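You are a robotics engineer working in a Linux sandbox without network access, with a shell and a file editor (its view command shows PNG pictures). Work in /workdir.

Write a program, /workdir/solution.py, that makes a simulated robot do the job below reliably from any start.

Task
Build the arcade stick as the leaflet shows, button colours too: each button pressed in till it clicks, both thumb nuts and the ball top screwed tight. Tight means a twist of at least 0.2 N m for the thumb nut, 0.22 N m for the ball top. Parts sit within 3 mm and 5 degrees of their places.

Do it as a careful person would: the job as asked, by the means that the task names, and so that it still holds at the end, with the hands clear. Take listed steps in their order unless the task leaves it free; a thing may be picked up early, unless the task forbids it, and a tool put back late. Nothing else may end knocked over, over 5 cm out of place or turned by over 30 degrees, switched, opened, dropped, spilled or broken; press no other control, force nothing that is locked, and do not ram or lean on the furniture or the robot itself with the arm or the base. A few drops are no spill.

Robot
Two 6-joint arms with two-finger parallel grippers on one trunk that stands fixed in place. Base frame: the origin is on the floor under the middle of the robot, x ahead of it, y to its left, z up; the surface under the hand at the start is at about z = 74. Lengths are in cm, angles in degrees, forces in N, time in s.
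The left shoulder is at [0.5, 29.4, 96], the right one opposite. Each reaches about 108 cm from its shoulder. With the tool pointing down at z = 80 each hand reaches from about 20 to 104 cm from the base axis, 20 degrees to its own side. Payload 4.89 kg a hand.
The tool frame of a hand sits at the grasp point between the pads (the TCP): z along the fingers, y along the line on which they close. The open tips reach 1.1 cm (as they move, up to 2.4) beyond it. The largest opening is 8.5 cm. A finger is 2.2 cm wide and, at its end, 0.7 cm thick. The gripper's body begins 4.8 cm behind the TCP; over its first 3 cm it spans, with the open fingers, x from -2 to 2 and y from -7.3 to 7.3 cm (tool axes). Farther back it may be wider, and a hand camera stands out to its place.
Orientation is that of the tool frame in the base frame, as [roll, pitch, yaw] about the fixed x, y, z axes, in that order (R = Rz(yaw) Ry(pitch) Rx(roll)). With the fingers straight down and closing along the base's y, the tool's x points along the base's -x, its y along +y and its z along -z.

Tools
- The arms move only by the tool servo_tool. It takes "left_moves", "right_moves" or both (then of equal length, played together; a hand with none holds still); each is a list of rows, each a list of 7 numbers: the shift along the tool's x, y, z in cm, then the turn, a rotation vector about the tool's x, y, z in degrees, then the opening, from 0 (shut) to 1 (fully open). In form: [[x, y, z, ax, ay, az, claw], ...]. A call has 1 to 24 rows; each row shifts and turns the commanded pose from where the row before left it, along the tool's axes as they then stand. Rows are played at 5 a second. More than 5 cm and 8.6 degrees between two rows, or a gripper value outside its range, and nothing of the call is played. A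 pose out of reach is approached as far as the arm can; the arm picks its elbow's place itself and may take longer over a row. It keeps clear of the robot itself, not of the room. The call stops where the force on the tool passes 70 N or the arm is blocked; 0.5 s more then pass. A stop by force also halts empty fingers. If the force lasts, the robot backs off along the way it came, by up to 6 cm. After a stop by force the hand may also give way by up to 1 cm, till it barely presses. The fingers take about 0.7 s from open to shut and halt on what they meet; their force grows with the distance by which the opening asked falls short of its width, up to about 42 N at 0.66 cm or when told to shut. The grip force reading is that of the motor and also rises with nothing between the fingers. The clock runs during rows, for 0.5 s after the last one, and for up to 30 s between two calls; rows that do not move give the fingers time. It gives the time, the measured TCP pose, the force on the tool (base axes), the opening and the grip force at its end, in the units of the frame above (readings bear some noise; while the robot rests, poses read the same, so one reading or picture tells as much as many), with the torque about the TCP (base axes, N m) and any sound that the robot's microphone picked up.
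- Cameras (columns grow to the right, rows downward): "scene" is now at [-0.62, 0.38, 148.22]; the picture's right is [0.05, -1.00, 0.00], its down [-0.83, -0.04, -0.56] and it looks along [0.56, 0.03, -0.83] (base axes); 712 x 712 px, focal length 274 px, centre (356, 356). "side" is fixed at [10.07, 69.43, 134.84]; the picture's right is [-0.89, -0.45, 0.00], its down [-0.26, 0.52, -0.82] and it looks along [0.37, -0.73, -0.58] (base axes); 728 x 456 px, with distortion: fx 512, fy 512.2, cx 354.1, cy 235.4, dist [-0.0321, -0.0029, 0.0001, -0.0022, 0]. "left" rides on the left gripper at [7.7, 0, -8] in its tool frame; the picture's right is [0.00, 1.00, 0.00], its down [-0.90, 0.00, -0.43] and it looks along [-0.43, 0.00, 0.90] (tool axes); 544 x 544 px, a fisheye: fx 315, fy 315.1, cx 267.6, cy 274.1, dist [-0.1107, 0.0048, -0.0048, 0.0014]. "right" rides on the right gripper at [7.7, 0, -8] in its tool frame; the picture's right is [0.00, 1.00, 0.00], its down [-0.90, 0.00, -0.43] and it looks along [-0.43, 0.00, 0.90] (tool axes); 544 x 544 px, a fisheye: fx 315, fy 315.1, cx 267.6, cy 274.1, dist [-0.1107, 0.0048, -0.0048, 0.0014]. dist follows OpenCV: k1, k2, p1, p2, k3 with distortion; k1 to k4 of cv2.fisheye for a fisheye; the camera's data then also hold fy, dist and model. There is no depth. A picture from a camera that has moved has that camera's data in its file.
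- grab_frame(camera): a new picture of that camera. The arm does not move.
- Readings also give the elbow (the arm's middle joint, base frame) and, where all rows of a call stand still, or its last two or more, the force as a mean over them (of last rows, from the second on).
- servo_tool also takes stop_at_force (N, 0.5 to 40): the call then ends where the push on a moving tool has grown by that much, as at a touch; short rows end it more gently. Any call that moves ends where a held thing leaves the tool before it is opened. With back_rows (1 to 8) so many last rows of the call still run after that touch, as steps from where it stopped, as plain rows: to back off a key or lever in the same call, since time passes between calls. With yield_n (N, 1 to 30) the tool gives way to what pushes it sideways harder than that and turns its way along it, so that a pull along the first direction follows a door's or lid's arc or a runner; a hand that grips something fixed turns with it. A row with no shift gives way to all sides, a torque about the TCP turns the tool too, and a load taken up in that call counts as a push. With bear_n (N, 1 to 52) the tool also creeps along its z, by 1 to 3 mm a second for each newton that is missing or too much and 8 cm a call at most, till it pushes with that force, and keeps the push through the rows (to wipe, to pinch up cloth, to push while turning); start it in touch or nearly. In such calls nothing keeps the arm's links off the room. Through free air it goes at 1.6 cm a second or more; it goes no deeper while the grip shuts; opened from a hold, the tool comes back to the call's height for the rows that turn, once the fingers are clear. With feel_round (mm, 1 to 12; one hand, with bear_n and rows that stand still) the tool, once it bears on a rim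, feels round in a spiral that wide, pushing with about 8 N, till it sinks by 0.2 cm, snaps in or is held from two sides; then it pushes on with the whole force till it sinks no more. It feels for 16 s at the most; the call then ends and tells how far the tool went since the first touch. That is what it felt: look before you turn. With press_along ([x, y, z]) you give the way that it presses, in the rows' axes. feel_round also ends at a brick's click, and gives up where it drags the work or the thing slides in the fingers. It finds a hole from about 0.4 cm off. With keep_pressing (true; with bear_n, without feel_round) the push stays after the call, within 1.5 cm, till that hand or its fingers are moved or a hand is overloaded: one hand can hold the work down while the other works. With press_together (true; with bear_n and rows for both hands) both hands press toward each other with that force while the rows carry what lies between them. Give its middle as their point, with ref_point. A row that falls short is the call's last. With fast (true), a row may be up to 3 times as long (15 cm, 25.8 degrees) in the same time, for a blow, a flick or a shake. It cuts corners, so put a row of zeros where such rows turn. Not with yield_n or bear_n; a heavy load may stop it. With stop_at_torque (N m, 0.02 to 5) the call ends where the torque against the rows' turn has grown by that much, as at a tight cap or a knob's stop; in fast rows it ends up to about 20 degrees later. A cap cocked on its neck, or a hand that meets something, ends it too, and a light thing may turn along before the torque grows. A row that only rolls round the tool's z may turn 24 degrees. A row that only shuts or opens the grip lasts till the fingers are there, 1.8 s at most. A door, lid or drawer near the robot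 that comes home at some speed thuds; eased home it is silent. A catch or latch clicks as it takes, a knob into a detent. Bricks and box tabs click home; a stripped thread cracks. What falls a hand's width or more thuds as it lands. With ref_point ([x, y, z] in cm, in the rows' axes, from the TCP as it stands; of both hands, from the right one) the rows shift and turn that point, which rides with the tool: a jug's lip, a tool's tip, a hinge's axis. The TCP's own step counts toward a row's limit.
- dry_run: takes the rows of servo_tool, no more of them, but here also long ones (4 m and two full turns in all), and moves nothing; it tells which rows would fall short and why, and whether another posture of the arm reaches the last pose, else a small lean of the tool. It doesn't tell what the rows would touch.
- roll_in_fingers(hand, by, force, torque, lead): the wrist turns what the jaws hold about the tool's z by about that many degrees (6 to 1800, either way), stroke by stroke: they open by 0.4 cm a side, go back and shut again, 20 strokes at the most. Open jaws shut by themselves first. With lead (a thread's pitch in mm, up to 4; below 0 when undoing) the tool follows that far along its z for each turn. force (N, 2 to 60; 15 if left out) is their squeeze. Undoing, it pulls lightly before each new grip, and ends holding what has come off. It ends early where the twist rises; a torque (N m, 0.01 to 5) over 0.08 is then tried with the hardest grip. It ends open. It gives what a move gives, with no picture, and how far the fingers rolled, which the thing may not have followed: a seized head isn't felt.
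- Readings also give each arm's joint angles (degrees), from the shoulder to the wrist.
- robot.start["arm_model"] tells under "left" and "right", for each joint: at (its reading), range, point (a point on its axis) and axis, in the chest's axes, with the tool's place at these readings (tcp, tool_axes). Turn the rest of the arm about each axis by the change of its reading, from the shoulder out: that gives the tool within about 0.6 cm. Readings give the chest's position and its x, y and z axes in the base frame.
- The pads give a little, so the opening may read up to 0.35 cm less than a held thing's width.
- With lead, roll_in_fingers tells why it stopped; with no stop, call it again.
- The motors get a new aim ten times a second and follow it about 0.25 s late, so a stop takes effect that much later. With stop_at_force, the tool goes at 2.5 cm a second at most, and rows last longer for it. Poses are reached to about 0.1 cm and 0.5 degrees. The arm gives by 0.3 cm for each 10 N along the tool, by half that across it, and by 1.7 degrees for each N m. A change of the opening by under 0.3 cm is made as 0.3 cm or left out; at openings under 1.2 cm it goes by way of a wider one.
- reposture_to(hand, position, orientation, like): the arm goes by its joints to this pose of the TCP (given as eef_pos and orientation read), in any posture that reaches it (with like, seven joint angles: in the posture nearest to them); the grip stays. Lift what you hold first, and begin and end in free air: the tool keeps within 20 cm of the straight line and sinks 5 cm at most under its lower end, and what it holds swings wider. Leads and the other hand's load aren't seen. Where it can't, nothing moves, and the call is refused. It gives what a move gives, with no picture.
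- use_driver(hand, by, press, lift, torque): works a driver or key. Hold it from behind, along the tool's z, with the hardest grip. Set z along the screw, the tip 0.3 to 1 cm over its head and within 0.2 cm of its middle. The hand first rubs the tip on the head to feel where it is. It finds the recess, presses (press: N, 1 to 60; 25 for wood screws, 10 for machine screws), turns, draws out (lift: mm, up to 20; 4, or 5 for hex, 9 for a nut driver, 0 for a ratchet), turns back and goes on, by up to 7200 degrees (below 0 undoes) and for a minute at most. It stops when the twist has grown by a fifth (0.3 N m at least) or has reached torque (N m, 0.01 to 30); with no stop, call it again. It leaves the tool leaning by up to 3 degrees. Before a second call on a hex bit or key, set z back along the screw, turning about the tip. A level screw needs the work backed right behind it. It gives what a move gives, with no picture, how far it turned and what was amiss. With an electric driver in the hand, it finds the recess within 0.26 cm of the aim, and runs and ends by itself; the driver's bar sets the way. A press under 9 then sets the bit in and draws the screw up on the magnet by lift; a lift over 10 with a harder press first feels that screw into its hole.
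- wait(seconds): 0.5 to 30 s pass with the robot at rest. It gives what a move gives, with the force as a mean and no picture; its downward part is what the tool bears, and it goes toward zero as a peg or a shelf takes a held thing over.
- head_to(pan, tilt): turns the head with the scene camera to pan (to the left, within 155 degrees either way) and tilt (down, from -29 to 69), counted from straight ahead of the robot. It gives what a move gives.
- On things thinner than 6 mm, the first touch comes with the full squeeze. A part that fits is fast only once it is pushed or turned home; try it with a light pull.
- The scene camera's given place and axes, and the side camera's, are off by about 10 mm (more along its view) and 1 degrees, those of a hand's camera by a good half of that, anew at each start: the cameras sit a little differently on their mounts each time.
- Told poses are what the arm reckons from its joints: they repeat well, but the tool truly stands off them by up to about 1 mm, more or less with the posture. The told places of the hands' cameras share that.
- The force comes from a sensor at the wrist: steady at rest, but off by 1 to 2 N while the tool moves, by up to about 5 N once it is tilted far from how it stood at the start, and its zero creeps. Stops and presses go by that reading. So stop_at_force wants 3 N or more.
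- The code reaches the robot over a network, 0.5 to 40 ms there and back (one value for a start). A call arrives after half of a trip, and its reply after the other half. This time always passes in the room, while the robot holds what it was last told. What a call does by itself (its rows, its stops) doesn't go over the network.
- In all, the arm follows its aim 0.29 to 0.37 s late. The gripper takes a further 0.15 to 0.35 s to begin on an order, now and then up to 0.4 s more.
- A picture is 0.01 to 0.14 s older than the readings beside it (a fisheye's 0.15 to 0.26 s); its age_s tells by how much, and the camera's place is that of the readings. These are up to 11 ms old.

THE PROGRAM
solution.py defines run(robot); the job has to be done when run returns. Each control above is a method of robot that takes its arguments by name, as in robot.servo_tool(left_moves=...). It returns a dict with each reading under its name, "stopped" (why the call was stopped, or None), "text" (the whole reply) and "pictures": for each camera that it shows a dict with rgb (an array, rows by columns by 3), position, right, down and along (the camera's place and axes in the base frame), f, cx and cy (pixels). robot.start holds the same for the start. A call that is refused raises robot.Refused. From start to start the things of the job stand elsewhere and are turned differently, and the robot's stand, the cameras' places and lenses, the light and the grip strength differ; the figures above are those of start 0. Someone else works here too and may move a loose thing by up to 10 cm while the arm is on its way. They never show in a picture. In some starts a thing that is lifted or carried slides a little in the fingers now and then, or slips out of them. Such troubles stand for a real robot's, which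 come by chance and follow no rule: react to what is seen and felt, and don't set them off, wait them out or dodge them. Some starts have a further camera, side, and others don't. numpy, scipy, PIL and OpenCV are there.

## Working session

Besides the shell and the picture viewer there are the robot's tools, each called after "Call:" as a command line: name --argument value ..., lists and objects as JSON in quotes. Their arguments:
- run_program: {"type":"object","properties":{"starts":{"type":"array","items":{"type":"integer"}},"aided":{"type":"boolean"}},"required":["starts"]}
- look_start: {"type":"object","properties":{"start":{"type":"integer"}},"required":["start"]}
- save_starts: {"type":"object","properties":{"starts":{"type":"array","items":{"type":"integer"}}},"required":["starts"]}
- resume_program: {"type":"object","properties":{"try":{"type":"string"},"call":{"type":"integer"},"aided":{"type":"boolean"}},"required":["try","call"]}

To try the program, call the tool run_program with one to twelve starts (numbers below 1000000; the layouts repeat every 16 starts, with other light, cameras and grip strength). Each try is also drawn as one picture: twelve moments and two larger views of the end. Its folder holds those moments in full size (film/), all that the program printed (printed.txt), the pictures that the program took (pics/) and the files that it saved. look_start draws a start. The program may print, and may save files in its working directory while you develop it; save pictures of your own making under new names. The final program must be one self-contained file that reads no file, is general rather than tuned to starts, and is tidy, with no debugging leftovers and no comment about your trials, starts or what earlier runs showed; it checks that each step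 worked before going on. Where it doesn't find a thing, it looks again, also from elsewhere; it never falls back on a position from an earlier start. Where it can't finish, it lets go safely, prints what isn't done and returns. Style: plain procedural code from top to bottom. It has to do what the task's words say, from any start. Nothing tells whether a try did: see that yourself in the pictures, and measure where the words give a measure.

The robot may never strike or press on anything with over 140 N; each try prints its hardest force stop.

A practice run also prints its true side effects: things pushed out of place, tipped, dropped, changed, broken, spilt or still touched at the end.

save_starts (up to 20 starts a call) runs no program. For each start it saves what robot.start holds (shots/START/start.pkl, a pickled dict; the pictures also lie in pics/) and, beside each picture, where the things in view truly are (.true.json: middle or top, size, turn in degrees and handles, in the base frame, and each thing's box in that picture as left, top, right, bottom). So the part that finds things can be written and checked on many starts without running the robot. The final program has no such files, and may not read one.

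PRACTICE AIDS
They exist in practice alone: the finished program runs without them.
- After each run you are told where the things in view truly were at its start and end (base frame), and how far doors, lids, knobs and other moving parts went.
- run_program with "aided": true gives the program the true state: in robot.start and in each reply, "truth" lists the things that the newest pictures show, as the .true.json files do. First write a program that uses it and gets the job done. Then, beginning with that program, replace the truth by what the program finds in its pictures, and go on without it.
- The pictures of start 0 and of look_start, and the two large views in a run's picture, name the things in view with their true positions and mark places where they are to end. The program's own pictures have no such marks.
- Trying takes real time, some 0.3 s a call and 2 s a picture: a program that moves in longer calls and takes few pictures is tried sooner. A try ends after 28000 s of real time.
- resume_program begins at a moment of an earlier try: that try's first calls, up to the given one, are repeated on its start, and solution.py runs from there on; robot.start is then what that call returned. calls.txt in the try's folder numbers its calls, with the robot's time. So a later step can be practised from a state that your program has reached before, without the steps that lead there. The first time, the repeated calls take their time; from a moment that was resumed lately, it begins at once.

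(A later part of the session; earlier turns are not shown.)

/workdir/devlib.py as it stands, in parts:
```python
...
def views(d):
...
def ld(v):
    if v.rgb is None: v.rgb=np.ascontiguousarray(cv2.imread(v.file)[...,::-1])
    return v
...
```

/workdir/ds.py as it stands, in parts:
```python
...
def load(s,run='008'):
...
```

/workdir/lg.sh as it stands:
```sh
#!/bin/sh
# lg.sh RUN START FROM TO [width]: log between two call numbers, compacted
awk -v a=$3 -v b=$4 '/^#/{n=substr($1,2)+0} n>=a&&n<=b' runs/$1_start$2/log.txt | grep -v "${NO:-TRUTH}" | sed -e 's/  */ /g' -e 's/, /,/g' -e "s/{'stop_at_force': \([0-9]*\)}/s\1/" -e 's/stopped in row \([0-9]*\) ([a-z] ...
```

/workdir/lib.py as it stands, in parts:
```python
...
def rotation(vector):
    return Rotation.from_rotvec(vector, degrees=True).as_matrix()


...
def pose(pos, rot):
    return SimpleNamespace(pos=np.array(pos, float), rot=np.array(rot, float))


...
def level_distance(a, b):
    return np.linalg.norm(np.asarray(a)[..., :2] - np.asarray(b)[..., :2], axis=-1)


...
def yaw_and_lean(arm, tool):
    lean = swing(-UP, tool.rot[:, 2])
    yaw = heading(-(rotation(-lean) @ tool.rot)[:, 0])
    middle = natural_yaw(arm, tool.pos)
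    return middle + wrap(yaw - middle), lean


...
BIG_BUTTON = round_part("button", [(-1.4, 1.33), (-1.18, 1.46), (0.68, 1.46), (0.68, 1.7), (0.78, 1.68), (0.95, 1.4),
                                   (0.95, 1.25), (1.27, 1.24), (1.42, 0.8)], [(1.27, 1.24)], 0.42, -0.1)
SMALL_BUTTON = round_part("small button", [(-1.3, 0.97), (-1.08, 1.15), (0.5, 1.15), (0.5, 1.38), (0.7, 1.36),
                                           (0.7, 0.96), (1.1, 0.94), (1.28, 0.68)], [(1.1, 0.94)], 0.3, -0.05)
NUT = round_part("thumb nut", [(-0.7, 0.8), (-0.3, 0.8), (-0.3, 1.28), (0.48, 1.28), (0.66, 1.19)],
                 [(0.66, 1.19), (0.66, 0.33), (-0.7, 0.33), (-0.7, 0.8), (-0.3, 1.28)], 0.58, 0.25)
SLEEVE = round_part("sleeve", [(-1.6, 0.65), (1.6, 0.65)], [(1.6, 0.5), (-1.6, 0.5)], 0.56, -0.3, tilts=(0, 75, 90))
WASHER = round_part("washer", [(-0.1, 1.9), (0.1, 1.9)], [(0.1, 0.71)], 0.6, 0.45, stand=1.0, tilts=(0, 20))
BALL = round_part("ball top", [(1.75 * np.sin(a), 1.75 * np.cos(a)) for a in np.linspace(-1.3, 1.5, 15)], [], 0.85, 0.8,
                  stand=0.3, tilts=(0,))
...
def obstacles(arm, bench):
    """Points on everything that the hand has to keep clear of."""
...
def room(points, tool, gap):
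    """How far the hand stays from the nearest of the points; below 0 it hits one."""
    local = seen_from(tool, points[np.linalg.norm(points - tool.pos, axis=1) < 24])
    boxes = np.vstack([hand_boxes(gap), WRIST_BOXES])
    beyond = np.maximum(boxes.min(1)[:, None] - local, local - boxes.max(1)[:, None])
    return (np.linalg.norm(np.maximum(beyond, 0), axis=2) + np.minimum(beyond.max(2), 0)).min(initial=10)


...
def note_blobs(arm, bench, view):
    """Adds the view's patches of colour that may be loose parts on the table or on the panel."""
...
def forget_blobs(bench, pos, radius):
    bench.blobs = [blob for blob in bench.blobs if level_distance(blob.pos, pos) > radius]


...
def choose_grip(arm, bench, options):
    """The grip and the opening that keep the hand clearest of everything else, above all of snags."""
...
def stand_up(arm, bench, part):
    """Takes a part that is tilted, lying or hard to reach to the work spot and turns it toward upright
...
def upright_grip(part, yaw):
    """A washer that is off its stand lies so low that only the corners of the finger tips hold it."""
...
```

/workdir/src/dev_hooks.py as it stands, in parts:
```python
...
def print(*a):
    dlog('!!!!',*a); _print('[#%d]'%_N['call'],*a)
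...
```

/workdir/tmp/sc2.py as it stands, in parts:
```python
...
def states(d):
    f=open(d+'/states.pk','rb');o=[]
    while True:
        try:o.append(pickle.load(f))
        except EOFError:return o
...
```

```bash
cd /workdir; cat > tmp/hem3.py <<'E'
import pickle,sys,re
import lib
from lib import *
from devlib import *
lib.reaches=lambda *a:True
class Stop(Exception):pass
def fake_grasp(arm,bench,shape,part,tool,gap,hang):
    y,l=yaw_and_lean(arm,tool)
    print('    ->',tool.pos.round(2),'yaw %.0f lean %.0f gap %.1f cost %.2f room %.2f end %s'%(y,np.linalg.norm(l),gap,tool.cost,room(obstacles(arm,bench),tool,gap),tool.end)); raise Stop
lib.grasp=fake_grasp
for run,pat in [('037_start177','fetch_round [40.56'),('037_start178','stand_up [68.9'),('028_start130','stand_up [68.8'),('028_start130','stand_up [32.8'),('028_start136','stand_up [58.1'),('029_start156','stand_up [32.8'),('037_start178','stand_up [32.8')]:
    L=open('runs/'+run+'/log.txt').read().split('\n')
    k=[i for i,l in enumerate(L) if 'choose_grip <'+pat in l][0]
    ids=[int(m.group(1)) for l in L[k-10:k] for m in [re.search(r'pic (\d+)',l)] if m][-2:]
    call=[int(m.group(1)) for l in L[:k] for m in [re.match(r'#(\d+)',l)] if m][-1]
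    rec=[l for l in L[k-4:k] if 'recognise' in l][-1]; m=re.search(r': ([a-z ]+) (\[[^]]*\]) rv(\[[^]]*\])',rec)
    part=pose(eval(m.group(2)),rotation(eval(m.group(3))))
    nm=m.group(1).split(' ',1)[1]; part.shape=[s for s in (NUT,BIG_BUTTON,SMALL_BUTTON,SLEEVE,WASHER,BALL) if s.name==nm][0]
    V=views('runs/'+run);f=open('runs/'+run+'/states.pk','rb');S=[]
    while True:
        try:S.append(pickle.load(f))
        except EOFError:break
    s=[x for x in S if x['call']<=call][-1];bench=s['bench'];arm=SimpleNamespace(**s['arm'])
    forget_blobs(bench,part.pos,7.5)
    for b in bench.blobs:b.shadow=False
    for i in ids: note_blobs(arm,bench,ld(V[i]))
    print(run,rec.split(': ')[-1][:50],rec.split('tilt')[-1])
    print('   ',[(b.colour[:2],(b.pos-part.pos)[:2].round(1).tolist(),round(float(b.radius),1),'S'*b.shadow) for b in bench.blobs if level_distance(b.pos,part.pos)<5])
    part.ground=arm.tray; forget_blobs(bench,part.pos,max(part.shape.radius,part.shape.half)+0.5)
    try:
        if 'fetch' in pat:
            fake_grasp(arm,bench,0,0,*choose_grip(arm,bench,[upright_grip(part,y) for y in range(0,360,10)]),0)
    except Stop:pass
    try: stand_up(arm,bench,part)
    except Stop:pass
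E
./py tmp/hem3.py
```

```text
037_start177 yellow thumb nut [40.56, -5.91, 75.32] rv[-0.0, 0.  0 2.3s
    [('ye', [-0.2, 0.1], 1.2, ''), ('gr', [-0.2, -0.1], 1.3, ''), ('bl', [-0.7, 3.7], 0.6, ''), ('bl', [-1.1, 1.4], 0.5, 'S'), ('ye', [0.1, -0.5], 0.9, 'S'), ('wh', [-0.1, 0.1], 1.2, ''), ('gr', [-0.1, -0.1], 1.4, ''), ('bl', [-1.1, 3.2], 0.7, '')]
    -> [40.56 -5.91 77.45] yaw -10 lean 0 gap 3.3 cost 0.00 room -0.15 end 0
    -> [40.56 -5.91 77.45] yaw -0 lean 0 gap 3.3 cost 0.00 room -0.31 end 0
037_start178 yellow button [68.94, -27.96, 75.51] rv[-4.7, 76.8  77 2.6s
    [('ye', [-0.1, 0.0], 1.6, ''), ('ye', [-0.2, -0.2], 1.6, ''), ('bl', [-0.6, -2.2], 0.6, 'S')]
    -> [ 68.94 -27.96  77.14] yaw 6 lean 0 gap 4.8 cost 1.00 room 5.97 end 0
028_start130 yellow button [68.85, -27.96, 75.57] rv[-5.3, 82.6  83 2.1s
    [('ye', [-0.2, 0.0], 1.6, ''), ('ye', [-0.1, -0.1], 1.6, ''), ('bl', [-0.6, -2.2], 0.6, 'S')]
    -> [ 68.85 -27.96  77.2 ] yaw 7 lean 0 gap 4.8 cost 1.00 room 4.87 end 0
028_start130 yellow thumb nut [32.83, -6.32, 75.05] rv[52.1, -3  36 2.0s
    [('ye', [-0.6, 0.0], 1.1, ''), ('wh', [-1.3, -2.7], 1.1, ''), ('ye', [-0.2, -0.3], 1.1, ''), ('bl', [-0.2, -1.7], 0.5, 'S')]
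    -> [32.83 -6.32 77.11] yaw 45 lean 0 gap 4.0 cost 1.68 room 0.81 end 0
028_start136 black sleeve [58.15, -0.02, 74.58] rv[8.0, 89.3, -  90 1.5s
    [('wh', [-1.3, -2.2], 1.0, ''), ('bl', [0.3, -0.3], 0.7, ''), ('bl', [-1.5, 0.0], 0.6, ''), ('bl', [-0.9, -0.7], 0.6, ''), ('bl', [0.6, -0.9], 0.5, '')]
    -> [ 5.815e+01 -2.000e-02  7.710e+01] yaw -10 lean 0 gap 2.0 cost 1.80 room -0.56 end 0
029_start156 yellow thumb nut [32.82, -7.57, 75.11] rv[-54.0, -  37 1.9s
    [('ye', [-0.5, -0.0], 1.1, ''), ('wh', [-1.1, -3.0], 0.9, ''), ('ye', [-0.1, -0.2], 1.1, ''), ('bl', [-0.6, -0.4], 0.6, 'S')]
    -> [32.82 -7.57 77.12] yaw 60 lean 0 gap 4.0 cost 1.64 room 1.04 end 0
037_start178 yellow thumb nut [32.84, -6.38, 75.12] rv[-55.2, -  38 2.3s
    [('re', [-0.6, -0.1], 0.9, 'S'), ('ye', [-0.6, -0.1], 1.1, ''), ('wh', [-1.3, -2.9], 1.2, ''), ('bl', [-0.9, -0.1], 0.7, 'S'), ('ye', [-0.2, -0.3], 1.1, ''), ('wh', [-0.7, -3.3], 0.9, ''), ('bl', [-0.5, -0.3], 0.7, 'S')]
    -> [32.84 -6.38 77.09] yaw 45 lean 0 gap 4.0 cost 1.59 room 0.74 end 0
```

Call:
run_program --starts '[192,193,194,195,197,199,200,201,203,204,205,206]' --aided true

```text
start 192: the program ran to its end; ended at 1464 s after 647 calls; force stops 0; side effects: none; picture: runs/038_start192/film.png
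truly, at the start (base frame, cm): encoder board middle [40.0, 3.5, 75.2], turned -90.0 degrees; lever unit middle [34.6, 13.3, 78.6], turned -5.0 degrees; top panel middle [51.5, 30.5, 76.6], turned 0.0 degrees; shaft sleeve middle [44.1, -3.2, 76.2], turned 37.0 degrees; dust washer middle [44.2, -26.5, 75.7], turned -90.0 degrees; thumb nut middle [43.8, -20.5, 75.3], turned -55.0 degrees; thumb nut middle [36.4, -7.7, 75.3], turned -123.0 degrees; ball top middle [35.3, -17.8, 76.3], turned -64.0 degrees; blue arcade button middle [56.6, -20.0, 76.0], turned -90.0 degrees; blue arcade button middle [47.3, -31.7, 76.0], turned 79.0 degrees; red arcade button middle [62.8, -13.5, 76.0], turned -90.0 degrees; red arcade button middle [50.4, -20.0, 76.0], turned -90.0 degrees; yellow arcade button middle [72.2, -23.4, 75.4], turned -12.0 degrees; yellow arcade button middle [48.1, -12.9, 76.0], turned -173.0 degrees; green arcade button middle [56.6, -26.5, 76.0], turned -90.0 degrees; green arcade button middle [62.8, -20.0, 76.0], turned -90.0 degrees
truly, at the end (base frame, cm): encoder board middle [56.0, 1.0, 76.4], turned -90.0 degrees; lever unit middle [55.5, 12.5, 79.3], turned 0.0 degrees; top panel middle [56.0, 5.0, 79.5], turned -91.0 degrees; shaft sleeve middle [55.5, 12.5, 80.8], turned 17.0 degrees; dust washer middle [55.5, 12.6, 79.8], turned -91.0 degrees; thumb nut middle [62.3, -5.8, 80.4], turned -93.0 degrees; thumb nut middle [49.7, 15.8, 80.4], turned -176.0 degrees; ball top middle [55.5, 12.5, 84.0], turned 54.0 degrees; blue arcade button middle [52.1, 6.8, 79.1], turned -99.0 degrees; blue arcade button middle [56.0, 6.8, 79.1], turned 171.0 degrees; red arcade button middle [53.5, 3.0, 79.1], turned -46.0 degrees; red arcade button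 middle [57.4, 3.0, 79.1], turned -99.0 degrees; yellow arcade button middle [53.4, -0.8, 79.1], turned -10.0 degrees; yellow arcade button middle [57.3, -0.8, 79.1], turned 152.0 degrees; green arcade button middle [56.5, -4.6, 79.1], turned -91.0 degrees; green arcade button middle [52.6, -4.6, 79.1], turned -101.0 degrees
[#150] thumb nut: the thumb nut slipped out of the fingers
[#647] The arcade stick is built.
[#647] cpu 74 s, real 3828 s

start 193: the program ran to its end; ended at 1608 s after 775 calls; force stops 0; side effects: none; picture: runs/038_start193/film.png
truly, at the start (base frame, cm): encoder board middle [35.0, -1.5, 75.2], turned -90.0 degrees; lever unit middle [37.8, 8.1, 78.6], turned -157.0 degrees; top panel middle [46.5, 25.5, 76.6], turned 0.0 degrees; shaft sleeve middle [39.4, -2.4, 76.2], turned 143.0 degrees; dust washer middle [39.2, -31.5, 75.7], turned -90.0 degrees; thumb nut middle [40.5, -5.9, 75.3], turned 93.0 degrees; thumb nut middle [29.0, -17.1, 75.3], turned 99.0 degrees; ball top middle [38.0, -14.5, 76.3], turned 12.0 degrees; blue arcade button middle [51.6, -25.0, 76.0], turned -90.0 degrees; blue arcade button middle [33.3, -30.0, 76.0], turned -145.0 degrees; red arcade button middle [60.6, -16.9, 76.0], turned -117.0 degrees; red arcade button middle [52.5, -18.6, 76.0], turned -100.0 degrees; yellow arcade button middle [59.1, -38.5, 76.0], turned 44.0 degrees; yellow arcade button middle [43.8, -20.6, 76.0], turned -163.0 degrees; green arcade button middle [51.6, -31.5, 76.0], turned -90.0 degrees; green arcade button middle [57.8, -25.0, 76.0], turned -90.0 degrees
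truly, at the end (base frame, cm): encoder board middle [51.0, -3.9, 76.4], turned -90.0 degrees; lever unit middle [50.5, 7.5, 79.3], turned -179.0 degrees; top panel middle [51.0, 0.0, 79.5], turned -91.0 degrees; shaft sleeve middle [50.5, 7.5, 80.8], turned 121.0 degrees; dust washer middle [50.5, 7.5, 79.8], turned -91.0 degrees; thumb nut middle [44.7, 10.8, 80.4], turned 78.0 degrees; thumb nut middle [57.3, -10.8, 80.4], turned 45.0 degrees; ball top middle [50.5, 7.5, 84.0], turned 92.0 degrees; blue arcade button middle [47.1, 1.8, 79.1], turned -91.0 degrees; blue arcade button middle [51.0, 1.8, 79.1], turned -118.0 degrees; red arcade button middle [48.5, -2.0, 79.1], turned -107.0 degrees; red arcade button middle [52.4, -2.0, 79.1], turned -137.0 degrees; yellow arcade button middle [48.4, -5.8, 79.1], turned 61.0 degrees; yellow arcade button middle [52.3, -5.8, 79.1], turned -172.0 degrees; green arcade button middle [47.6, -9.6, 79.1], turned -91.0 degrees; green arcade button middle [51.5, -9.6, 79.1], turned -91.0 degrees
[#775] The arcade stick is built.
[#775] cpu 112 s, real 4162 s

start 194: the program ran to its end; ended at 1669 s after 774 calls; force stops 0; side effects: none; picture: runs/038_start194/film.png
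truly, at the start (base frame, cm): encoder board middle [43.5, 9.0, 75.2], turned -110.0 degrees; lever unit middle [43.3, 21.3, 78.6], turned 75.0 degrees; top panel middle [51.5, 35.5, 76.6], turned 0.0 degrees; shaft sleeve middle [31.9, -12.0, 74.6], turned -86.0 degrees; dust washer middle [44.2, -21.5, 75.7], turned -90.0 degrees; thumb nut middle [32.9, -6.3, 75.0], turned 36.0 degrees; thumb nut middle [37.0, -1.0, 75.3], turned -90.0 degrees; ball top middle [34.4, -20.1, 76.3], turned -110.0 degrees; blue arcade button middle [45.4, -15.0, 76.0], turned 88.0 degrees; blue arcade button middle [41.9, -31.2, 75.7], turned 172.0 degrees; red arcade button middle [60.9, -11.7, 76.0], turned 163.0 degrees; red arcade button middle [34.7, 6.2, 76.0], turned -167.0 degrees; yellow arcade button middle [68.8, -28.0, 75.6], turned -125.0 degrees; yellow arcade button middle [48.6, -6.8, 76.0], turned -95.0 degrees; green arcade button middle [56.6, -18.8, 76.0], turned -15.0 degrees; green arcade button middle [54.0, -12.8, 76.0], turned -117.0 degrees
truly, at the end (base frame, cm): encoder board middle [56.0, 6.1, 76.4], turned -90.0 degrees; lever unit middle [55.5, 17.6, 79.3], turned 91.0 degrees; top panel middle [56.0, 10.1, 79.5], turned -91.0 degrees; shaft sleeve middle [55.5, 17.6, 80.8], turned -121.0 degrees; dust washer middle [55.5, 17.6, 79.8], turned -103.0 degrees; thumb nut middle [62.2, -0.8, 80.4], turned 69.0 degrees; thumb nut middle [49.7, 20.9, 80.4], turned -158.0 degrees; ball top middle [55.5, 17.6, 84.0], turned 143.0 degrees; blue arcade button middle [56.0, 11.9, 79.1], turned 63.0 degrees; blue arcade button middle [52.1, 11.9, 79.1], turned -138.0 degrees; red arcade button middle [53.5, 8.1, 79.1], turned 142.0 degrees; red arcade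 button middle [57.4, 8.1, 79.1], turned 144.0 degrees; yellow arcade button middle [53.4, 4.3, 79.1], turned 61.0 degrees; yellow arcade button middle [57.3, 4.3, 79.1], turned -153.0 degrees; green arcade button middle [52.6, 0.5, 79.1], turned -28.0 degrees; green arcade button middle [56.5, 0.5, 79.1], turned -136.0 degrees
[#202] thumb nut: the thumb nut slipped out of the fingers
[#774] The arcade stick is built.
[#774] cpu 110 s, real 4384 s

start 195: the program ran to its end; ended at 1484 s after 684 calls; force stops 0; side effects: none; picture: runs/038_start195/film.png
truly, at the start (base frame, cm): encoder board middle [30.0, 3.5, 75.2], turned -90.0 degrees; lever unit middle [25.9, 14.8, 78.6], turned -172.0 degrees; top panel middle [41.5, 30.5, 76.6], turned 0.0 degrees; shaft sleeve middle [23.7, 1.8, 76.2], turned 135.0 degrees; dust washer middle [34.2, -26.5, 75.7], turned -90.0 degrees; thumb nut middle [29.7, -7.7, 75.3], turned -89.0 degrees; thumb nut middle [34.9, 1.9, 75.3], turned 10.0 degrees; ball top middle [24.6, -13.4, 76.3], turned -144.0 degrees; blue arcade button middle [40.1, -20.1, 76.0], turned -9.0 degrees; blue arcade button middle [28.3, -29.6, 76.0], turned 6.0 degrees; red arcade button middle [52.8, -13.5, 76.0], turned -90.0 degrees; red arcade button middle [24.5, -4.2, 76.0], turned -89.0 degrees; yellow arcade button middle [60.0, -26.7, 75.4], turned 12.0 degrees; yellow arcade button middle [40.4, -13.5, 76.0], turned -90.0 degrees; green arcade button middle [46.9, -23.0, 76.0], turned -130.0 degrees; green arcade button middle [52.8, -20.0, 76.0], turned -90.0 degrees
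truly, at the end (base frame, cm): encoder board middle [46.0, 1.0, 76.4], turned -90.0 degrees; lever unit middle [45.5, 12.5, 79.3], turned -179.0 degrees; top panel middle [46.0, 5.0, 79.5], turned -90.0 degrees; shaft sleeve middle [45.5, 12.5, 80.8], turned 83.0 degrees; dust washer middle [45.4, 12.5, 79.8], turned -90.0 degrees; thumb nut middle [52.3, -5.8, 80.4], turned -159.0 degrees; thumb nut middle [39.7, 15.8, 80.4], turned -23.0 degrees; ball top middle [45.5, 12.5, 84.0], turned -66.0 degrees; blue arcade button middle [46.0, 6.8, 79.1], turned -20.0 degrees; blue arcade button middle [42.1, 6.8, 79.1], turned 49.0 degrees; red arcade button middle [43.5, 3.0, 79.1], turned -47.0 degrees; red arcade button middle [47.4, 3.0, 79.1], turned -136.0 degrees; yellow arcade button middle [43.5, -0.8, 79.1], turned 8.0 degrees; yellow arcade button middle [47.4, -0.8, 79.1], turned -137.0 degrees; green arcade button middle [42.6, -4.6, 79.1], turned -137.0 degrees; green arcade button middle [46.5, -4.6, 79.1], turned -100.0 degrees
[#684] The arcade stick is built.
[#684] cpu 76 s, real 3731 s

start 197: the program ran to its end; ended at 1430 s after 647 calls; force stops 0; side effects: none; picture: runs/038_start197/film.png
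truly, at the start (base frame, cm): encoder board middle [48.0, 7.0, 75.2], turned -93.0 degrees; lever unit middle [50.0, 19.5, 78.6], turned -90.0 degrees; top panel middle [61.5, 35.5, 76.6], turned 0.0 degrees; shaft sleeve middle [54.7, 10.4, 76.2], turned 63.0 degrees; dust washer middle [54.2, -21.5, 75.7], turned -90.0 degrees; thumb nut middle [49.1, -1.0, 75.3], turned 57.0 degrees; thumb nut middle [42.6, 4.5, 74.8], turned -88.0 degrees; ball top middle [44.7, -14.8, 76.3], turned 122.0 degrees; blue arcade button middle [66.6, -15.0, 76.0], turned -90.0 degrees; blue arcade button middle [47.7, -25.5, 76.0], turned 140.0 degrees; red arcade button middle [70.1, -5.9, 76.0], turned -178.0 degrees; red arcade button middle [52.1, -14.6, 76.0], turned 103.0 degrees; yellow arcade button middle [82.2, -22.5, 75.4], turned 136.0 degrees; yellow arcade button middle [60.4, -8.5, 76.0], turned -90.0 degrees; green arcade button middle [66.6, -21.5, 76.0], turned -90.0 degrees; green arcade button middle [76.1, -12.0, 76.0], turned 103.0 degrees
truly, at the end (base frame, cm): encoder board middle [66.0, 6.1, 76.4], turned -90.0 degrees; lever unit middle [65.5, 17.5, 79.3], turned -89.0 degrees; top panel middle [66.0, 10.0, 79.5], turned -91.0 degrees; shaft sleeve middle [65.5, 17.5, 80.8], turned 33.0 degrees; dust washer middle [65.4, 17.5, 79.8], turned -101.0 degrees; thumb nut middle [72.3, -0.8, 80.4], turned 2.0 degrees; thumb nut middle [59.7, 20.8, 80.4], turned -158.0 degrees; ball top middle [65.5, 17.5, 84.0], turned -151.0 degrees; blue arcade button middle [66.0, 11.8, 79.1], turned -99.0 degrees; blue arcade button middle [62.1, 11.9, 79.1], turned 138.0 degrees; red arcade button middle [67.4, 8.0, 79.1], turned 99.0 degrees; red arcade button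 middle [63.5, 8.0, 79.1], turned 80.0 degrees; yellow arcade button middle [63.4, 4.2, 79.1], turned 135.0 degrees; yellow arcade button middle [67.3, 4.2, 79.1], turned -134.0 degrees; green arcade button middle [62.6, 0.4, 79.1], turned -100.0 degrees; green arcade button middle [66.5, 0.4, 79.1], turned 93.0 degrees
[#647] The arcade stick is built.
[#647] cpu 71 s, real 3704 s

start 199: the program ran to its end; ended at 1481 s after 672 calls; force stops 0; side effects: none; picture: runs/038_start199/film.png
truly, at the start (base frame, cm): encoder board middle [32.1, 9.7, 75.2], turned 56.0 degrees; lever unit middle [31.0, 21.5, 78.6], turned 99.0 degrees; top panel middle [41.5, 35.5, 76.6], turned 0.0 degrees; shaft sleeve middle [23.8, -10.4, 76.2], turned -65.0 degrees; dust washer middle [34.2, -21.5, 75.7], turned -90.0 degrees; thumb nut middle [33.4, -3.6, 75.3], turned 71.0 degrees; thumb nut middle [25.5, -4.5, 75.3], turned 43.0 degrees; ball top middle [28.0, -15.0, 76.6], turned -90.0 degrees; blue arcade button middle [46.6, -15.0, 76.0], turned -90.0 degrees; blue arcade button middle [25.4, -20.7, 76.0], turned -118.0 degrees; red arcade button middle [53.8, -5.6, 76.0], turned 5.0 degrees; red arcade button middle [40.4, -15.0, 76.0], turned -90.0 degrees; yellow arcade button middle [61.5, -21.4, 75.4], turned 149.0 degrees; yellow arcade button middle [40.9, -6.5, 76.0], turned -154.0 degrees; green arcade button middle [46.6, -21.5, 76.0], turned -90.0 degrees; green arcade button middle [52.8, -15.0, 76.0], turned -90.0 degrees
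truly, at the end (base frame, cm): encoder board middle [45.9, 6.0, 76.4], turned -90.0 degrees; lever unit middle [45.5, 17.5, 79.3], turned 91.0 degrees; top panel middle [46.0, 10.0, 79.5], turned -90.0 degrees; shaft sleeve middle [45.5, 17.5, 80.8], turned -106.0 degrees; dust washer middle [45.5, 17.6, 79.8], turned -101.0 degrees; thumb nut middle [52.3, -0.8, 80.4], turned 5.0 degrees; thumb nut middle [39.7, 20.8, 80.4], turned -27.0 degrees; ball top middle [45.5, 17.5, 84.0], turned -12.0 degrees; blue arcade button middle [42.1, 11.8, 79.1], turned -111.0 degrees; blue arcade button middle [46.0, 11.8, 79.1], turned -152.0 degrees; red arcade button middle [47.3, 8.0, 79.1], turned -83.0 degrees; red arcade button middle [43.4, 8.0, 79.1], turned -111.0 degrees; yellow arcade button middle [43.4, 4.2, 79.1], turned 136.0 degrees; yellow arcade button middle [47.3, 4.2, 79.1], turned 126.0 degrees; green arcade button middle [42.6, 0.4, 79.1], turned -99.0 degrees; green arcade button middle [46.5, 0.4, 79.1], turned -111.0 degrees
[#672] The arcade stick is built.
[#672] cpu 87 s, real 3879 s

start 200: the program ran to its end; ended at 1606 s after 737 calls; force stops 0; side effects: none; picture: runs/038_start200/film.png
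truly, at the start (base frame, cm): encoder board middle [30.3, 7.1, 75.2], turned 96.0 degrees; lever unit middle [25.6, 22.2, 78.6], turned -33.0 degrees; top panel middle [41.5, 35.5, 76.6], turned 0.0 degrees; shaft sleeve middle [58.2, -0.1, 74.6], turned -100.0 degrees; dust washer middle [34.2, -21.5, 75.7], turned -90.0 degrees; thumb nut middle [40.5, -5.6, 75.3], turned -41.0 degrees; thumb nut middle [29.0, -0.3, 75.3], turned -161.0 degrees; ball top middle [24.7, -12.3, 76.3], turned 135.0 degrees; blue arcade button middle [46.6, -15.0, 76.0], turned -90.0 degrees; blue arcade button middle [23.7, -21.8, 76.0], turned 103.0 degrees; red arcade button middle [40.8, -11.3, 76.0], turned 101.0 degrees; red arcade button middle [40.8, -16.4, 76.0], turned -176.0 degrees; yellow arcade button middle [55.4, -21.6, 76.0], turned 145.0 degrees; yellow arcade button middle [22.5, 7.2, 75.8], turned 95.0 degrees; green arcade button middle [46.6, -21.5, 76.0], turned -90.0 degrees; green arcade button middle [57.5, -15.4, 75.8], turned 165.0 degrees
truly, at the end (base frame, cm): encoder board middle [46.0, 6.0, 76.4], turned -90.0 degrees; lever unit middle [45.5, 17.5, 79.3], turned 1.0 degrees; top panel middle [46.0, 10.0, 79.5], turned -90.0 degrees; shaft sleeve middle [45.5, 17.5, 80.8], turned 63.0 degrees; dust washer middle [45.5, 17.5, 79.8], turned -103.0 degrees; thumb nut middle [39.7, 20.8, 80.4], turned -155.0 degrees; thumb nut middle [52.3, -0.8, 80.4], turned 120.0 degrees; ball top middle [45.5, 17.5, 84.0], turned -120.0 degrees; blue arcade button middle [46.0, 11.8, 79.1], turned -111.0 degrees; blue arcade button middle [42.1, 11.8, 79.1], turned 116.0 degrees; red arcade button middle [43.5, 8.0, 79.1], turned 81.0 degrees; red arcade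 button middle [47.4, 8.0, 79.1], turned 135.0 degrees; yellow arcade button middle [43.5, 4.2, 79.1], turned 134.0 degrees; yellow arcade button middle [47.4, 4.2, 79.1], turned 99.0 degrees; green arcade button middle [46.6, 0.4, 79.1], turned -100.0 degrees; green arcade button middle [42.7, 0.4, 79.1], turned -170.0 degrees
[#187] thumb nut: the thumb nut slipped out of the fingers
[#737] The arcade stick is built.
[#737] cpu 88 s, real 4239 s

start 201: the program ran to its end; ended at 1484 s after 633 calls; force stops 0; side effects: none; picture: runs/038_start201/film.png
truly, at the start (base frame, cm): encoder board middle [37.0, -0.4, 75.2], turned 160.0 degrees; lever unit middle [32.7, 16.9, 78.6], turned -89.0 degrees; top panel middle [46.5, 30.5, 76.6], turned 0.0 degrees; shaft sleeve middle [33.0, -13.5, 76.2], turned -90.0 degrees; dust washer middle [39.2, -26.5, 75.7], turned -90.0 degrees; thumb nut middle [40.0, -15.2, 75.3], turned -106.0 degrees; thumb nut middle [37.4, -6.8, 75.3], turned -134.0 degrees; ball top middle [28.9, -17.9, 76.3], turned -25.0 degrees; blue arcade button middle [51.6, -20.0, 76.0], turned -90.0 degrees; blue arcade button middle [34.4, -32.9, 76.0], turned -67.0 degrees; red arcade button middle [57.8, -13.5, 76.0], turned -90.0 degrees; red arcade button middle [39.0, -20.6, 76.0], turned -27.0 degrees; yellow arcade button middle [53.3, -34.7, 76.0], turned -90.0 degrees; yellow arcade button middle [45.4, -13.5, 76.0], turned -90.0 degrees; green arcade button middle [51.6, -26.5, 76.0], turned -90.0 degrees; green arcade button middle [59.4, -19.9, 76.0], turned -3.0 degrees
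truly, at the end (base frame, cm): encoder board middle [51.0, 1.1, 76.4], turned -90.0 degrees; lever unit middle [50.5, 12.5, 79.3], turned -90.0 degrees; top panel middle [51.0, 5.0, 79.5], turned -91.0 degrees; shaft sleeve middle [50.5, 12.5, 80.8], turned -121.0 degrees; dust washer middle [50.5, 12.6, 79.8], turned -90.0 degrees; thumb nut middle [44.7, 15.9, 80.4], turned -176.0 degrees; thumb nut middle [57.3, -5.8, 80.4], turned 165.0 degrees; ball top middle [50.5, 12.5, 84.0], turned 71.0 degrees; blue arcade button middle [51.0, 6.8, 79.1], turned -100.0 degrees; blue arcade button middle [47.1, 6.9, 79.1], turned -61.0 degrees; red arcade button middle [52.4, 3.0, 79.1], turned -50.0 degrees; red arcade button middle [48.5, 3.0, 79.1], turned -28.0 degrees; yellow arcade button middle [48.5, -0.8, 79.1], turned -78.0 degrees; yellow arcade button middle [52.4, -0.8, 79.1], turned -132.0 degrees; green arcade button middle [51.5, -4.6, 79.1], turned -91.0 degrees; green arcade button middle [47.6, -4.6, 79.1], turned -10.0 degrees
[#633] The arcade stick is built.
[#633] cpu 67 s, real 3960 s

start 203: the program ran to its end; ended at 1810 s after 849 calls; force stops 0; side effects: none; picture: runs/038_start203/film.png
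truly, at the start (base frame, cm): encoder board middle [40.0, 8.5, 75.2], turned -90.0 degrees; lever unit middle [38.8, 20.2, 78.6], turned 20.0 degrees; top panel middle [51.5, 35.5, 76.6], turned 0.0 degrees; shaft sleeve middle [33.8, -14.1, 76.2], turned 132.0 degrees; dust washer middle [44.2, -21.5, 75.7], turned -90.0 degrees; thumb nut middle [37.6, -12.7, 75.3], turned 174.0 degrees; thumb nut middle [34.2, 10.1, 75.3], turned 127.0 degrees; ball top middle [43.5, -14.0, 76.3], turned 80.0 degrees; blue arcade button middle [56.6, -15.0, 76.0], turned -90.0 degrees; blue arcade button middle [37.6, -28.2, 76.0], turned 172.0 degrees; red arcade button middle [64.3, -6.8, 76.0], turned 131.0 degrees; red arcade button middle [49.3, -14.1, 76.0], turned 138.0 degrees; yellow arcade button middle [67.6, -23.3, 75.7], turned -154.0 degrees; yellow arcade button middle [43.6, -1.9, 76.0], turned -112.0 degrees; green arcade button middle [56.6, -21.5, 76.0], turned -90.0 degrees; green arcade button middle [62.8, -15.0, 76.0], turned -90.0 degrees
truly, at the end (base frame, cm): encoder board middle [56.0, 6.1, 76.4], turned -90.0 degrees; lever unit middle [55.5, 17.5, 79.3], turned 1.0 degrees; top panel middle [56.0, 10.1, 79.5], turned -90.0 degrees; shaft sleeve middle [55.6, 17.5, 80.8], turned 104.0 degrees; dust washer middle [55.5, 17.4, 79.8], turned -109.0 degrees; thumb nut middle [49.8, 20.9, 80.4], turned 118.0 degrees; thumb nut middle [62.3, -0.8, 80.4], turned 74.0 degrees; ball top middle [55.5, 17.5, 84.0], turned 169.0 degrees; blue arcade button middle [56.0, 11.9, 79.1], turned -99.0 degrees; blue arcade button middle [52.1, 11.9, 79.1], turned 171.0 degrees; red arcade button middle [53.5, 8.1, 79.1], turned 160.0 degrees; red arcade button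 middle [57.4, 8.1, 79.1], turned 117.0 degrees; yellow arcade button middle [53.5, 4.3, 79.1], turned -99.0 degrees; yellow arcade button middle [57.4, 4.3, 79.1], turned -135.0 degrees; green arcade button middle [52.6, 0.5, 79.1], turned -87.0 degrees; green arcade button middle [56.5, 0.5, 79.1], turned -100.0 degrees
[#145] thumb nut: a finger met something beside the thumb nut
[#207] thumb nut: the thumb nut slipped out of the fingers
[#312] white button: the button did not click in
[#329] white button: the small button slipped out of the fingers
[#344] white button: the fingers did not shut on the small button
[#356] white button: the fingers did not shut on the small button
[#368] white button: the fingers did not shut on the small button
[#394] white button: the fingers did not shut on the small button
[#406] white button: the fingers did not shut on the small button
[#536] green button: the fingers did not shut on the button
[#849] The arcade stick is built.
[#849] cpu 141 s, real 4335 s

start 204: the program ran to its end; ended at 1586 s after 716 calls; force stops 0; side effects: none; picture: runs/038_start204/film.png
truly, at the start (base frame, cm): encoder board middle [40.0, 8.5, 75.2], turned -90.0 degrees; lever unit middle [37.0, 18.3, 78.6], turned -69.0 degrees; top panel middle [51.5, 35.5, 76.6], turned 0.0 degrees; shaft sleeve middle [32.8, 9.4, 75.6], turned 115.0 degrees; dust washer middle [44.2, -21.5, 75.7], turned -90.0 degrees; thumb nut middle [33.0, -7.5, 75.0], turned 164.0 degrees; thumb nut middle [38.8, 1.5, 75.3], turned 175.0 degrees; ball top middle [34.8, -13.1, 76.3], turned -109.0 degrees; blue arcade button middle [56.6, -15.0, 76.0], turned -90.0 degrees; blue arcade button middle [31.2, -20.0, 75.6], turned -96.0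 degrees; red arcade button middle [64.3, -6.0, 76.0], turned 156.0 degrees; red arcade button middle [50.4, -15.0, 76.0], turned -90.0 degrees; yellow arcade button middle [72.3, -21.1, 75.4], turned -122.0 degrees; yellow arcade button middle [49.8, -6.6, 76.0], turned -99.0 degrees; green arcade button middle [56.6, -21.5, 76.0], turned -90.0 degrees; green arcade button middle [65.7, -13.0, 76.0], turned 60.0 degrees
truly, at the end (base frame, cm): encoder board middle [56.0, 5.9, 76.4], turned -90.0 degrees; lever unit middle [55.5, 17.5, 79.3], turned -89.0 degrees; top panel middle [56.0, 9.9, 79.5], turned -90.0 degrees; shaft sleeve middle [55.5, 17.4, 80.8], turned 79.0 degrees; dust washer middle [55.5, 17.4, 79.8], turned -103.0 degrees; thumb nut middle [62.3, -0.8, 80.4], turned 175.0 degrees; thumb nut middle [49.7, 20.8, 80.4], turned 117.0 degrees; ball top middle [55.5, 17.5, 84.0], turned 0.0 degrees; blue arcade button middle [52.1, 11.8, 79.1], turned -99.0 degrees; blue arcade button middle [56.0, 11.7, 79.1], turned -45.0 degrees; red arcade button middle [53.5, 8.0, 79.1], turned -166.0 degrees; red arcade button middle [57.4, 7.9, 79.1], turned -111.0 degrees; yellow arcade button middle [53.5, 4.2, 79.1], turned -136.0 degrees; yellow arcade button middle [57.4, 4.1, 79.1], turned -172.0 degrees; green arcade button middle [56.6, 0.3, 79.1], turned -101.0 degrees; green arcade button middle [52.7, 0.4, 79.1], turned 46.0 degrees
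[#190] thumb nut: the fingers did not shut on the thumb nut
[#716] The arcade stick is built.
[#716] cpu 90 s, real 4211 s

start 205: the program ran to its end; ended at 1549 s after 766 calls; force stops 0; side effects: none; picture: runs/038_start205/film.png
truly, at the start (base frame, cm): encoder board middle [30.0, 8.5, 75.2], turned -90.0 degrees; lever unit middle [32.9, 17.5, 78.6], turned -173.0 degrees; top panel middle [41.5, 35.5, 76.6], turned 0.0 degrees; shaft sleeve middle [42.5, -4.4, 76.2], turned -175.0 degrees; dust washer middle [34.2, -21.5, 75.7], turned -90.0 degrees; thumb nut middle [35.0, 1.1, 75.3], turned -110.0 degrees; thumb nut middle [39.3, -9.6, 75.3], turned -81.0 degrees; ball top middle [23.7, 6.9, 76.3], turned -14.0 degrees; blue arcade button middle [49.5, -15.4, 76.0], turned -60.0 degrees; blue arcade button middle [26.1, -24.8, 76.0], turned -131.0 degrees; red arcade button middle [52.8, -8.5, 76.0], turned -90.0 degrees; red arcade button middle [25.0, -8.1, 76.0], turned -8.0 degrees; yellow arcade button middle [52.4, -29.4, 76.0], turned 147.0 degrees; yellow arcade button middle [34.4, -5.1, 76.0], turned 176.0 degrees; green arcade button middle [46.6, -21.5, 76.0], turned -90.0 degrees; green arcade button middle [57.7, -16.6, 75.7], turned 1.0 degrees
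truly, at the end (base frame, cm): encoder board middle [46.0, 6.0, 76.4], turned -90.0 degrees; lever unit middle [45.5, 17.5, 79.3], turned -89.0 degrees; top panel middle [46.0, 10.0, 79.5], turned -91.0 degrees; shaft sleeve middle [45.5, 17.5, 80.8], turned 97.0 degrees; dust washer middle [45.4, 17.6, 79.8], turned -102.0 degrees; thumb nut middle [52.2, -0.8, 80.4], turned -135.0 degrees; thumb nut middle [39.7, 20.8, 80.4], turned -139.0 degrees; ball top middle [45.5, 17.5, 84.0], turned 30.0 degrees; blue arcade button middle [46.0, 11.8, 79.1], turned -82.0 degrees; blue arcade button middle [42.1, 11.8, 79.1], turned -125.0 degrees; red arcade button middle [43.4, 8.0, 79.1], turned -46.0 degrees; red arcade button middle [47.3, 7.9, 79.1], turned -45.0 degrees; yellow arcade button middle [43.4, 4.2, 79.1], turned 148.0 degrees; yellow arcade button middle [47.3, 4.1, 79.1], turned 135.0 degrees; green arcade button middle [42.6, 0.4, 79.1], turned -99.0 degrees; green arcade button middle [46.5, 0.4, 79.1], turned 3.0 degrees
[#766] The arcade stick is built.
[#766] cpu 80 s, real 4130 s

start 206: the program ran to its end; ended at 1537 s after 691 calls; force stops 0; side effects: none; picture: runs/038_start206/film.png
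truly, at the start (base frame, cm): encoder board middle [35.0, 8.5, 75.2], turned -90.0 degrees; lever unit middle [35.0, 19.5, 78.6], turned -90.0 degrees; top panel middle [46.5, 35.5, 76.6], turned 0.0 degrees; shaft sleeve middle [30.2, -14.8, 76.2], turned 129.0 degrees; dust washer middle [39.2, -21.5, 75.7], turned -90.0 degrees; thumb nut middle [39.5, 8.7, 75.3], turned -7.0 degrees; thumb nut middle [28.0, 7.8, 75.1], turned 56.0 degrees; ball top middle [29.5, -1.5, 76.3], turned 68.0 degrees; blue arcade button middle [51.6, -15.0, 76.0], turned -90.0 degrees; blue arcade button middle [30.2, -24.5, 76.0], turned 125.0 degrees; red arcade button middle [57.6, -6.0, 76.0], turned 2.0 degrees; red arcade button middle [57.5, -14.1, 76.0], turned 12.0 degrees; yellow arcade button middle [56.2, -29.3, 76.0], turned -26.0 degrees; yellow arcade button middle [39.4, -2.7, 76.0], turned -34.0 degrees; green arcade button middle [51.6, -21.5, 76.0], turned -90.0 degrees; green arcade button middle [38.2, -8.7, 76.0], turned 85.0 degrees
truly, at the end (base frame, cm): encoder board middle [51.0, 6.1, 76.4], turned -90.0 degrees; lever unit middle [50.5, 17.6, 79.3], turned -90.0 degrees; top panel middle [51.0, 10.0, 79.5], turned -91.0 degrees; shaft sleeve middle [50.5, 17.6, 80.8], turned 121.0 degrees; dust washer middle [50.5, 17.6, 79.8], turned -101.0 degrees; thumb nut middle [44.7, 20.8, 80.4], turned -46.0 degrees; thumb nut middle [57.3, -0.8, 80.4], turned 72.0 degrees; ball top middle [50.5, 17.6, 84.0], turned 136.0 degrees; blue arcade button middle [47.1, 11.9, 79.1], turned -112.0 degrees; blue arcade button middle [51.0, 11.8, 79.1], turned 98.0 degrees; red arcade button middle [48.5, 8.0, 79.1], turned -87.0 degrees; red arcade button middle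 [52.4, 8.0, 79.1], turned -10.0 degrees; yellow arcade button middle [48.4, 4.2, 79.1], turned -28.0 degrees; yellow arcade button middle [52.3, 4.2, 79.1], turned -63.0 degrees; green arcade button middle [51.5, 0.4, 79.1], turned -103.0 degrees; green arcade button middle [47.6, 0.5, 79.1], turned 55.0 degrees
[#253] white button: the small button sits askew in the fingers
[#691] The arcade stick is built.
[#691] cpu 88 s, real 4171 s
```

```bash
cd /workdir; NO=XX ./lg.sh 038 192 143 152 230 | grep -v dry; echo; NO=XX ./lg.sh 038 194 196 204 230 | grep -v dry; echo; NO=XX ./lg.sh 038 200 181 189 230 | grep -v dry
```

```text
#143 181 R move<travel<look_closely [36.35,-7.78,86.57] y-113 g 8.47 0.0 
#144 pic 40 look_closely<find_round<fetch_round
 = recognise <find_round want yellow near [36.3 -7.8]: yellow thumb nut [36.36,-7.74,75.22] rv[-0.0,0.0,0.0] sup 0.85 n162 tilt 0 1.7s
 = choose_grip <fetch_round [36.36,-7.74,77.38] rv[46.6,-173.9,-0.0] gap 4.0 room 1.96 cost 0.0
#147 186 R move<travel<grasp [36.31,-7.77,85.61] y-150 g 4.0 0.1 
#148 190 R feel_down<grasp<fetch_round s5 [36.29,-7.74,77.41] y-150 Tz 0.02 g 4.0 0.2 
#149 191 R set_gap<grasp<fetch_round [36.29,-7.74,77.42] y-150 g 2.55 27.0 
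#150 194 R move<travel<carry [46.68,10.74,85.23] y-173 Tz 0.02 g 0.0 21.0 stopped in row 12 (right hand): the held thing left the tool; the commanded pose is now the measured one
 TRUTH thumb nut [44.2,6.0,75.3] y-123 t0
!!!! thumb nut: the thumb nut slipped out of the fingers
#151 195 R set_gap<release<recover [46.7,10.74,85.22] y-173 g 0.81 0.0 
#152 196 R move<release<recover [46.7,10.71,89.21] y-173 g 0.81 0.1 
#152 STEP mount_nut [(-10.8,-6.3)]

#197 416 R move<travel<grasp [32.89,-6.32,85.61] y-120 g 3.95 0.0 
#198 420 R feel_down<grasp<stand_up s5 [32.91,-6.35,77.09] y-120 g 3.95 0.0 
#199 421 R set_gap<grasp<stand_up [32.91,-6.35,77.11] y-120 g 2.65 40.9 
 TRUTH thumb nut [32.9,-6.4,75.0] y31 t38
 = work_spot <stand_up (array([38.59128029,14.14409184,74.62845818]),np.float64(89.53295646188505)) 1.1s
#201 427 R move<travel<carry [38.56,14.16,79.31] y-32 g 2.65 40.7 
 TRUTH thumb nut [38.6,14.3,77.2] y119 t38
#202 430 R feel_down<put_down<stand_up s3 [38.58,14.19,77.67] y-32 g 1.35 40.7 TOUCH10
 TRUTH thumb nut [39.1,13.9,75.9] y146 t89
!!!! thumb nut: the thumb nut slipped out of the fingers
#203 431 R set_gap<release<recover [38.58,14.2,77.67] y-32 Tz -0.03 g 2.0 0.1 
 TRUTH thumb nut [38.7,14.1,75.8] y148 t90
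#204 433 R move<release<recover [38.56,14.15,86.69] y-32 Tz -0.04 g 2.0 0.1 
#204 STEP mount_nut [(10.8,6.3)]

#181 pic 44 look_closely<find_round<fetch_round
 = recognise <find_round want yellow near [28.9 -0.3]: yellow thumb nut [29.01,-0.22,75.23] rv[-0.0,0.0,0.0] sup 0.83 n158 tilt 0 1.9s
 = choose_grip <fetch_round [29.01,-0.22,77.41] rv[61.6,-169.1,-0.0] gap 4.0 room 1.44 cost 0.0
#184 397 R move<travel<grasp [29.01,-0.18,85.57] y-139 g 3.92 0.0 
#185 401 R feel_down<grasp<fetch_round s5 [29.0,-0.17,77.41] y-139 g 3.92 0.0 
#186 402 R set_gap<grasp<fetch_round [29.0,-0.17,77.4] y-139 Tz -0.02 g 2.6 24.0 
 TRUTH thumb nut [29.0,-0.2,75.3] y-161 t0
#187 404 R move<travel<carry [31.37,-0.2,85.21] y-144 g 0.0 18.7 stopped in row 5 (right hand): the held thing left the tool; the commanded pose is now the measured one
 TRUTH thumb nut [28.9,-0.2,75.3] y-166 t0
!!!! thumb nut: the thumb nut slipped out of the fingers
#188 405 R set_gap<release<recover [31.36,-0.22,85.2] y-144 g 0.8 0.0 
#189 406 R move<release<recover [31.36,-0.26,89.21] y-144 g 0.8 0.1 
#189 STEP mount_nut [(10.8,6.3)]
```

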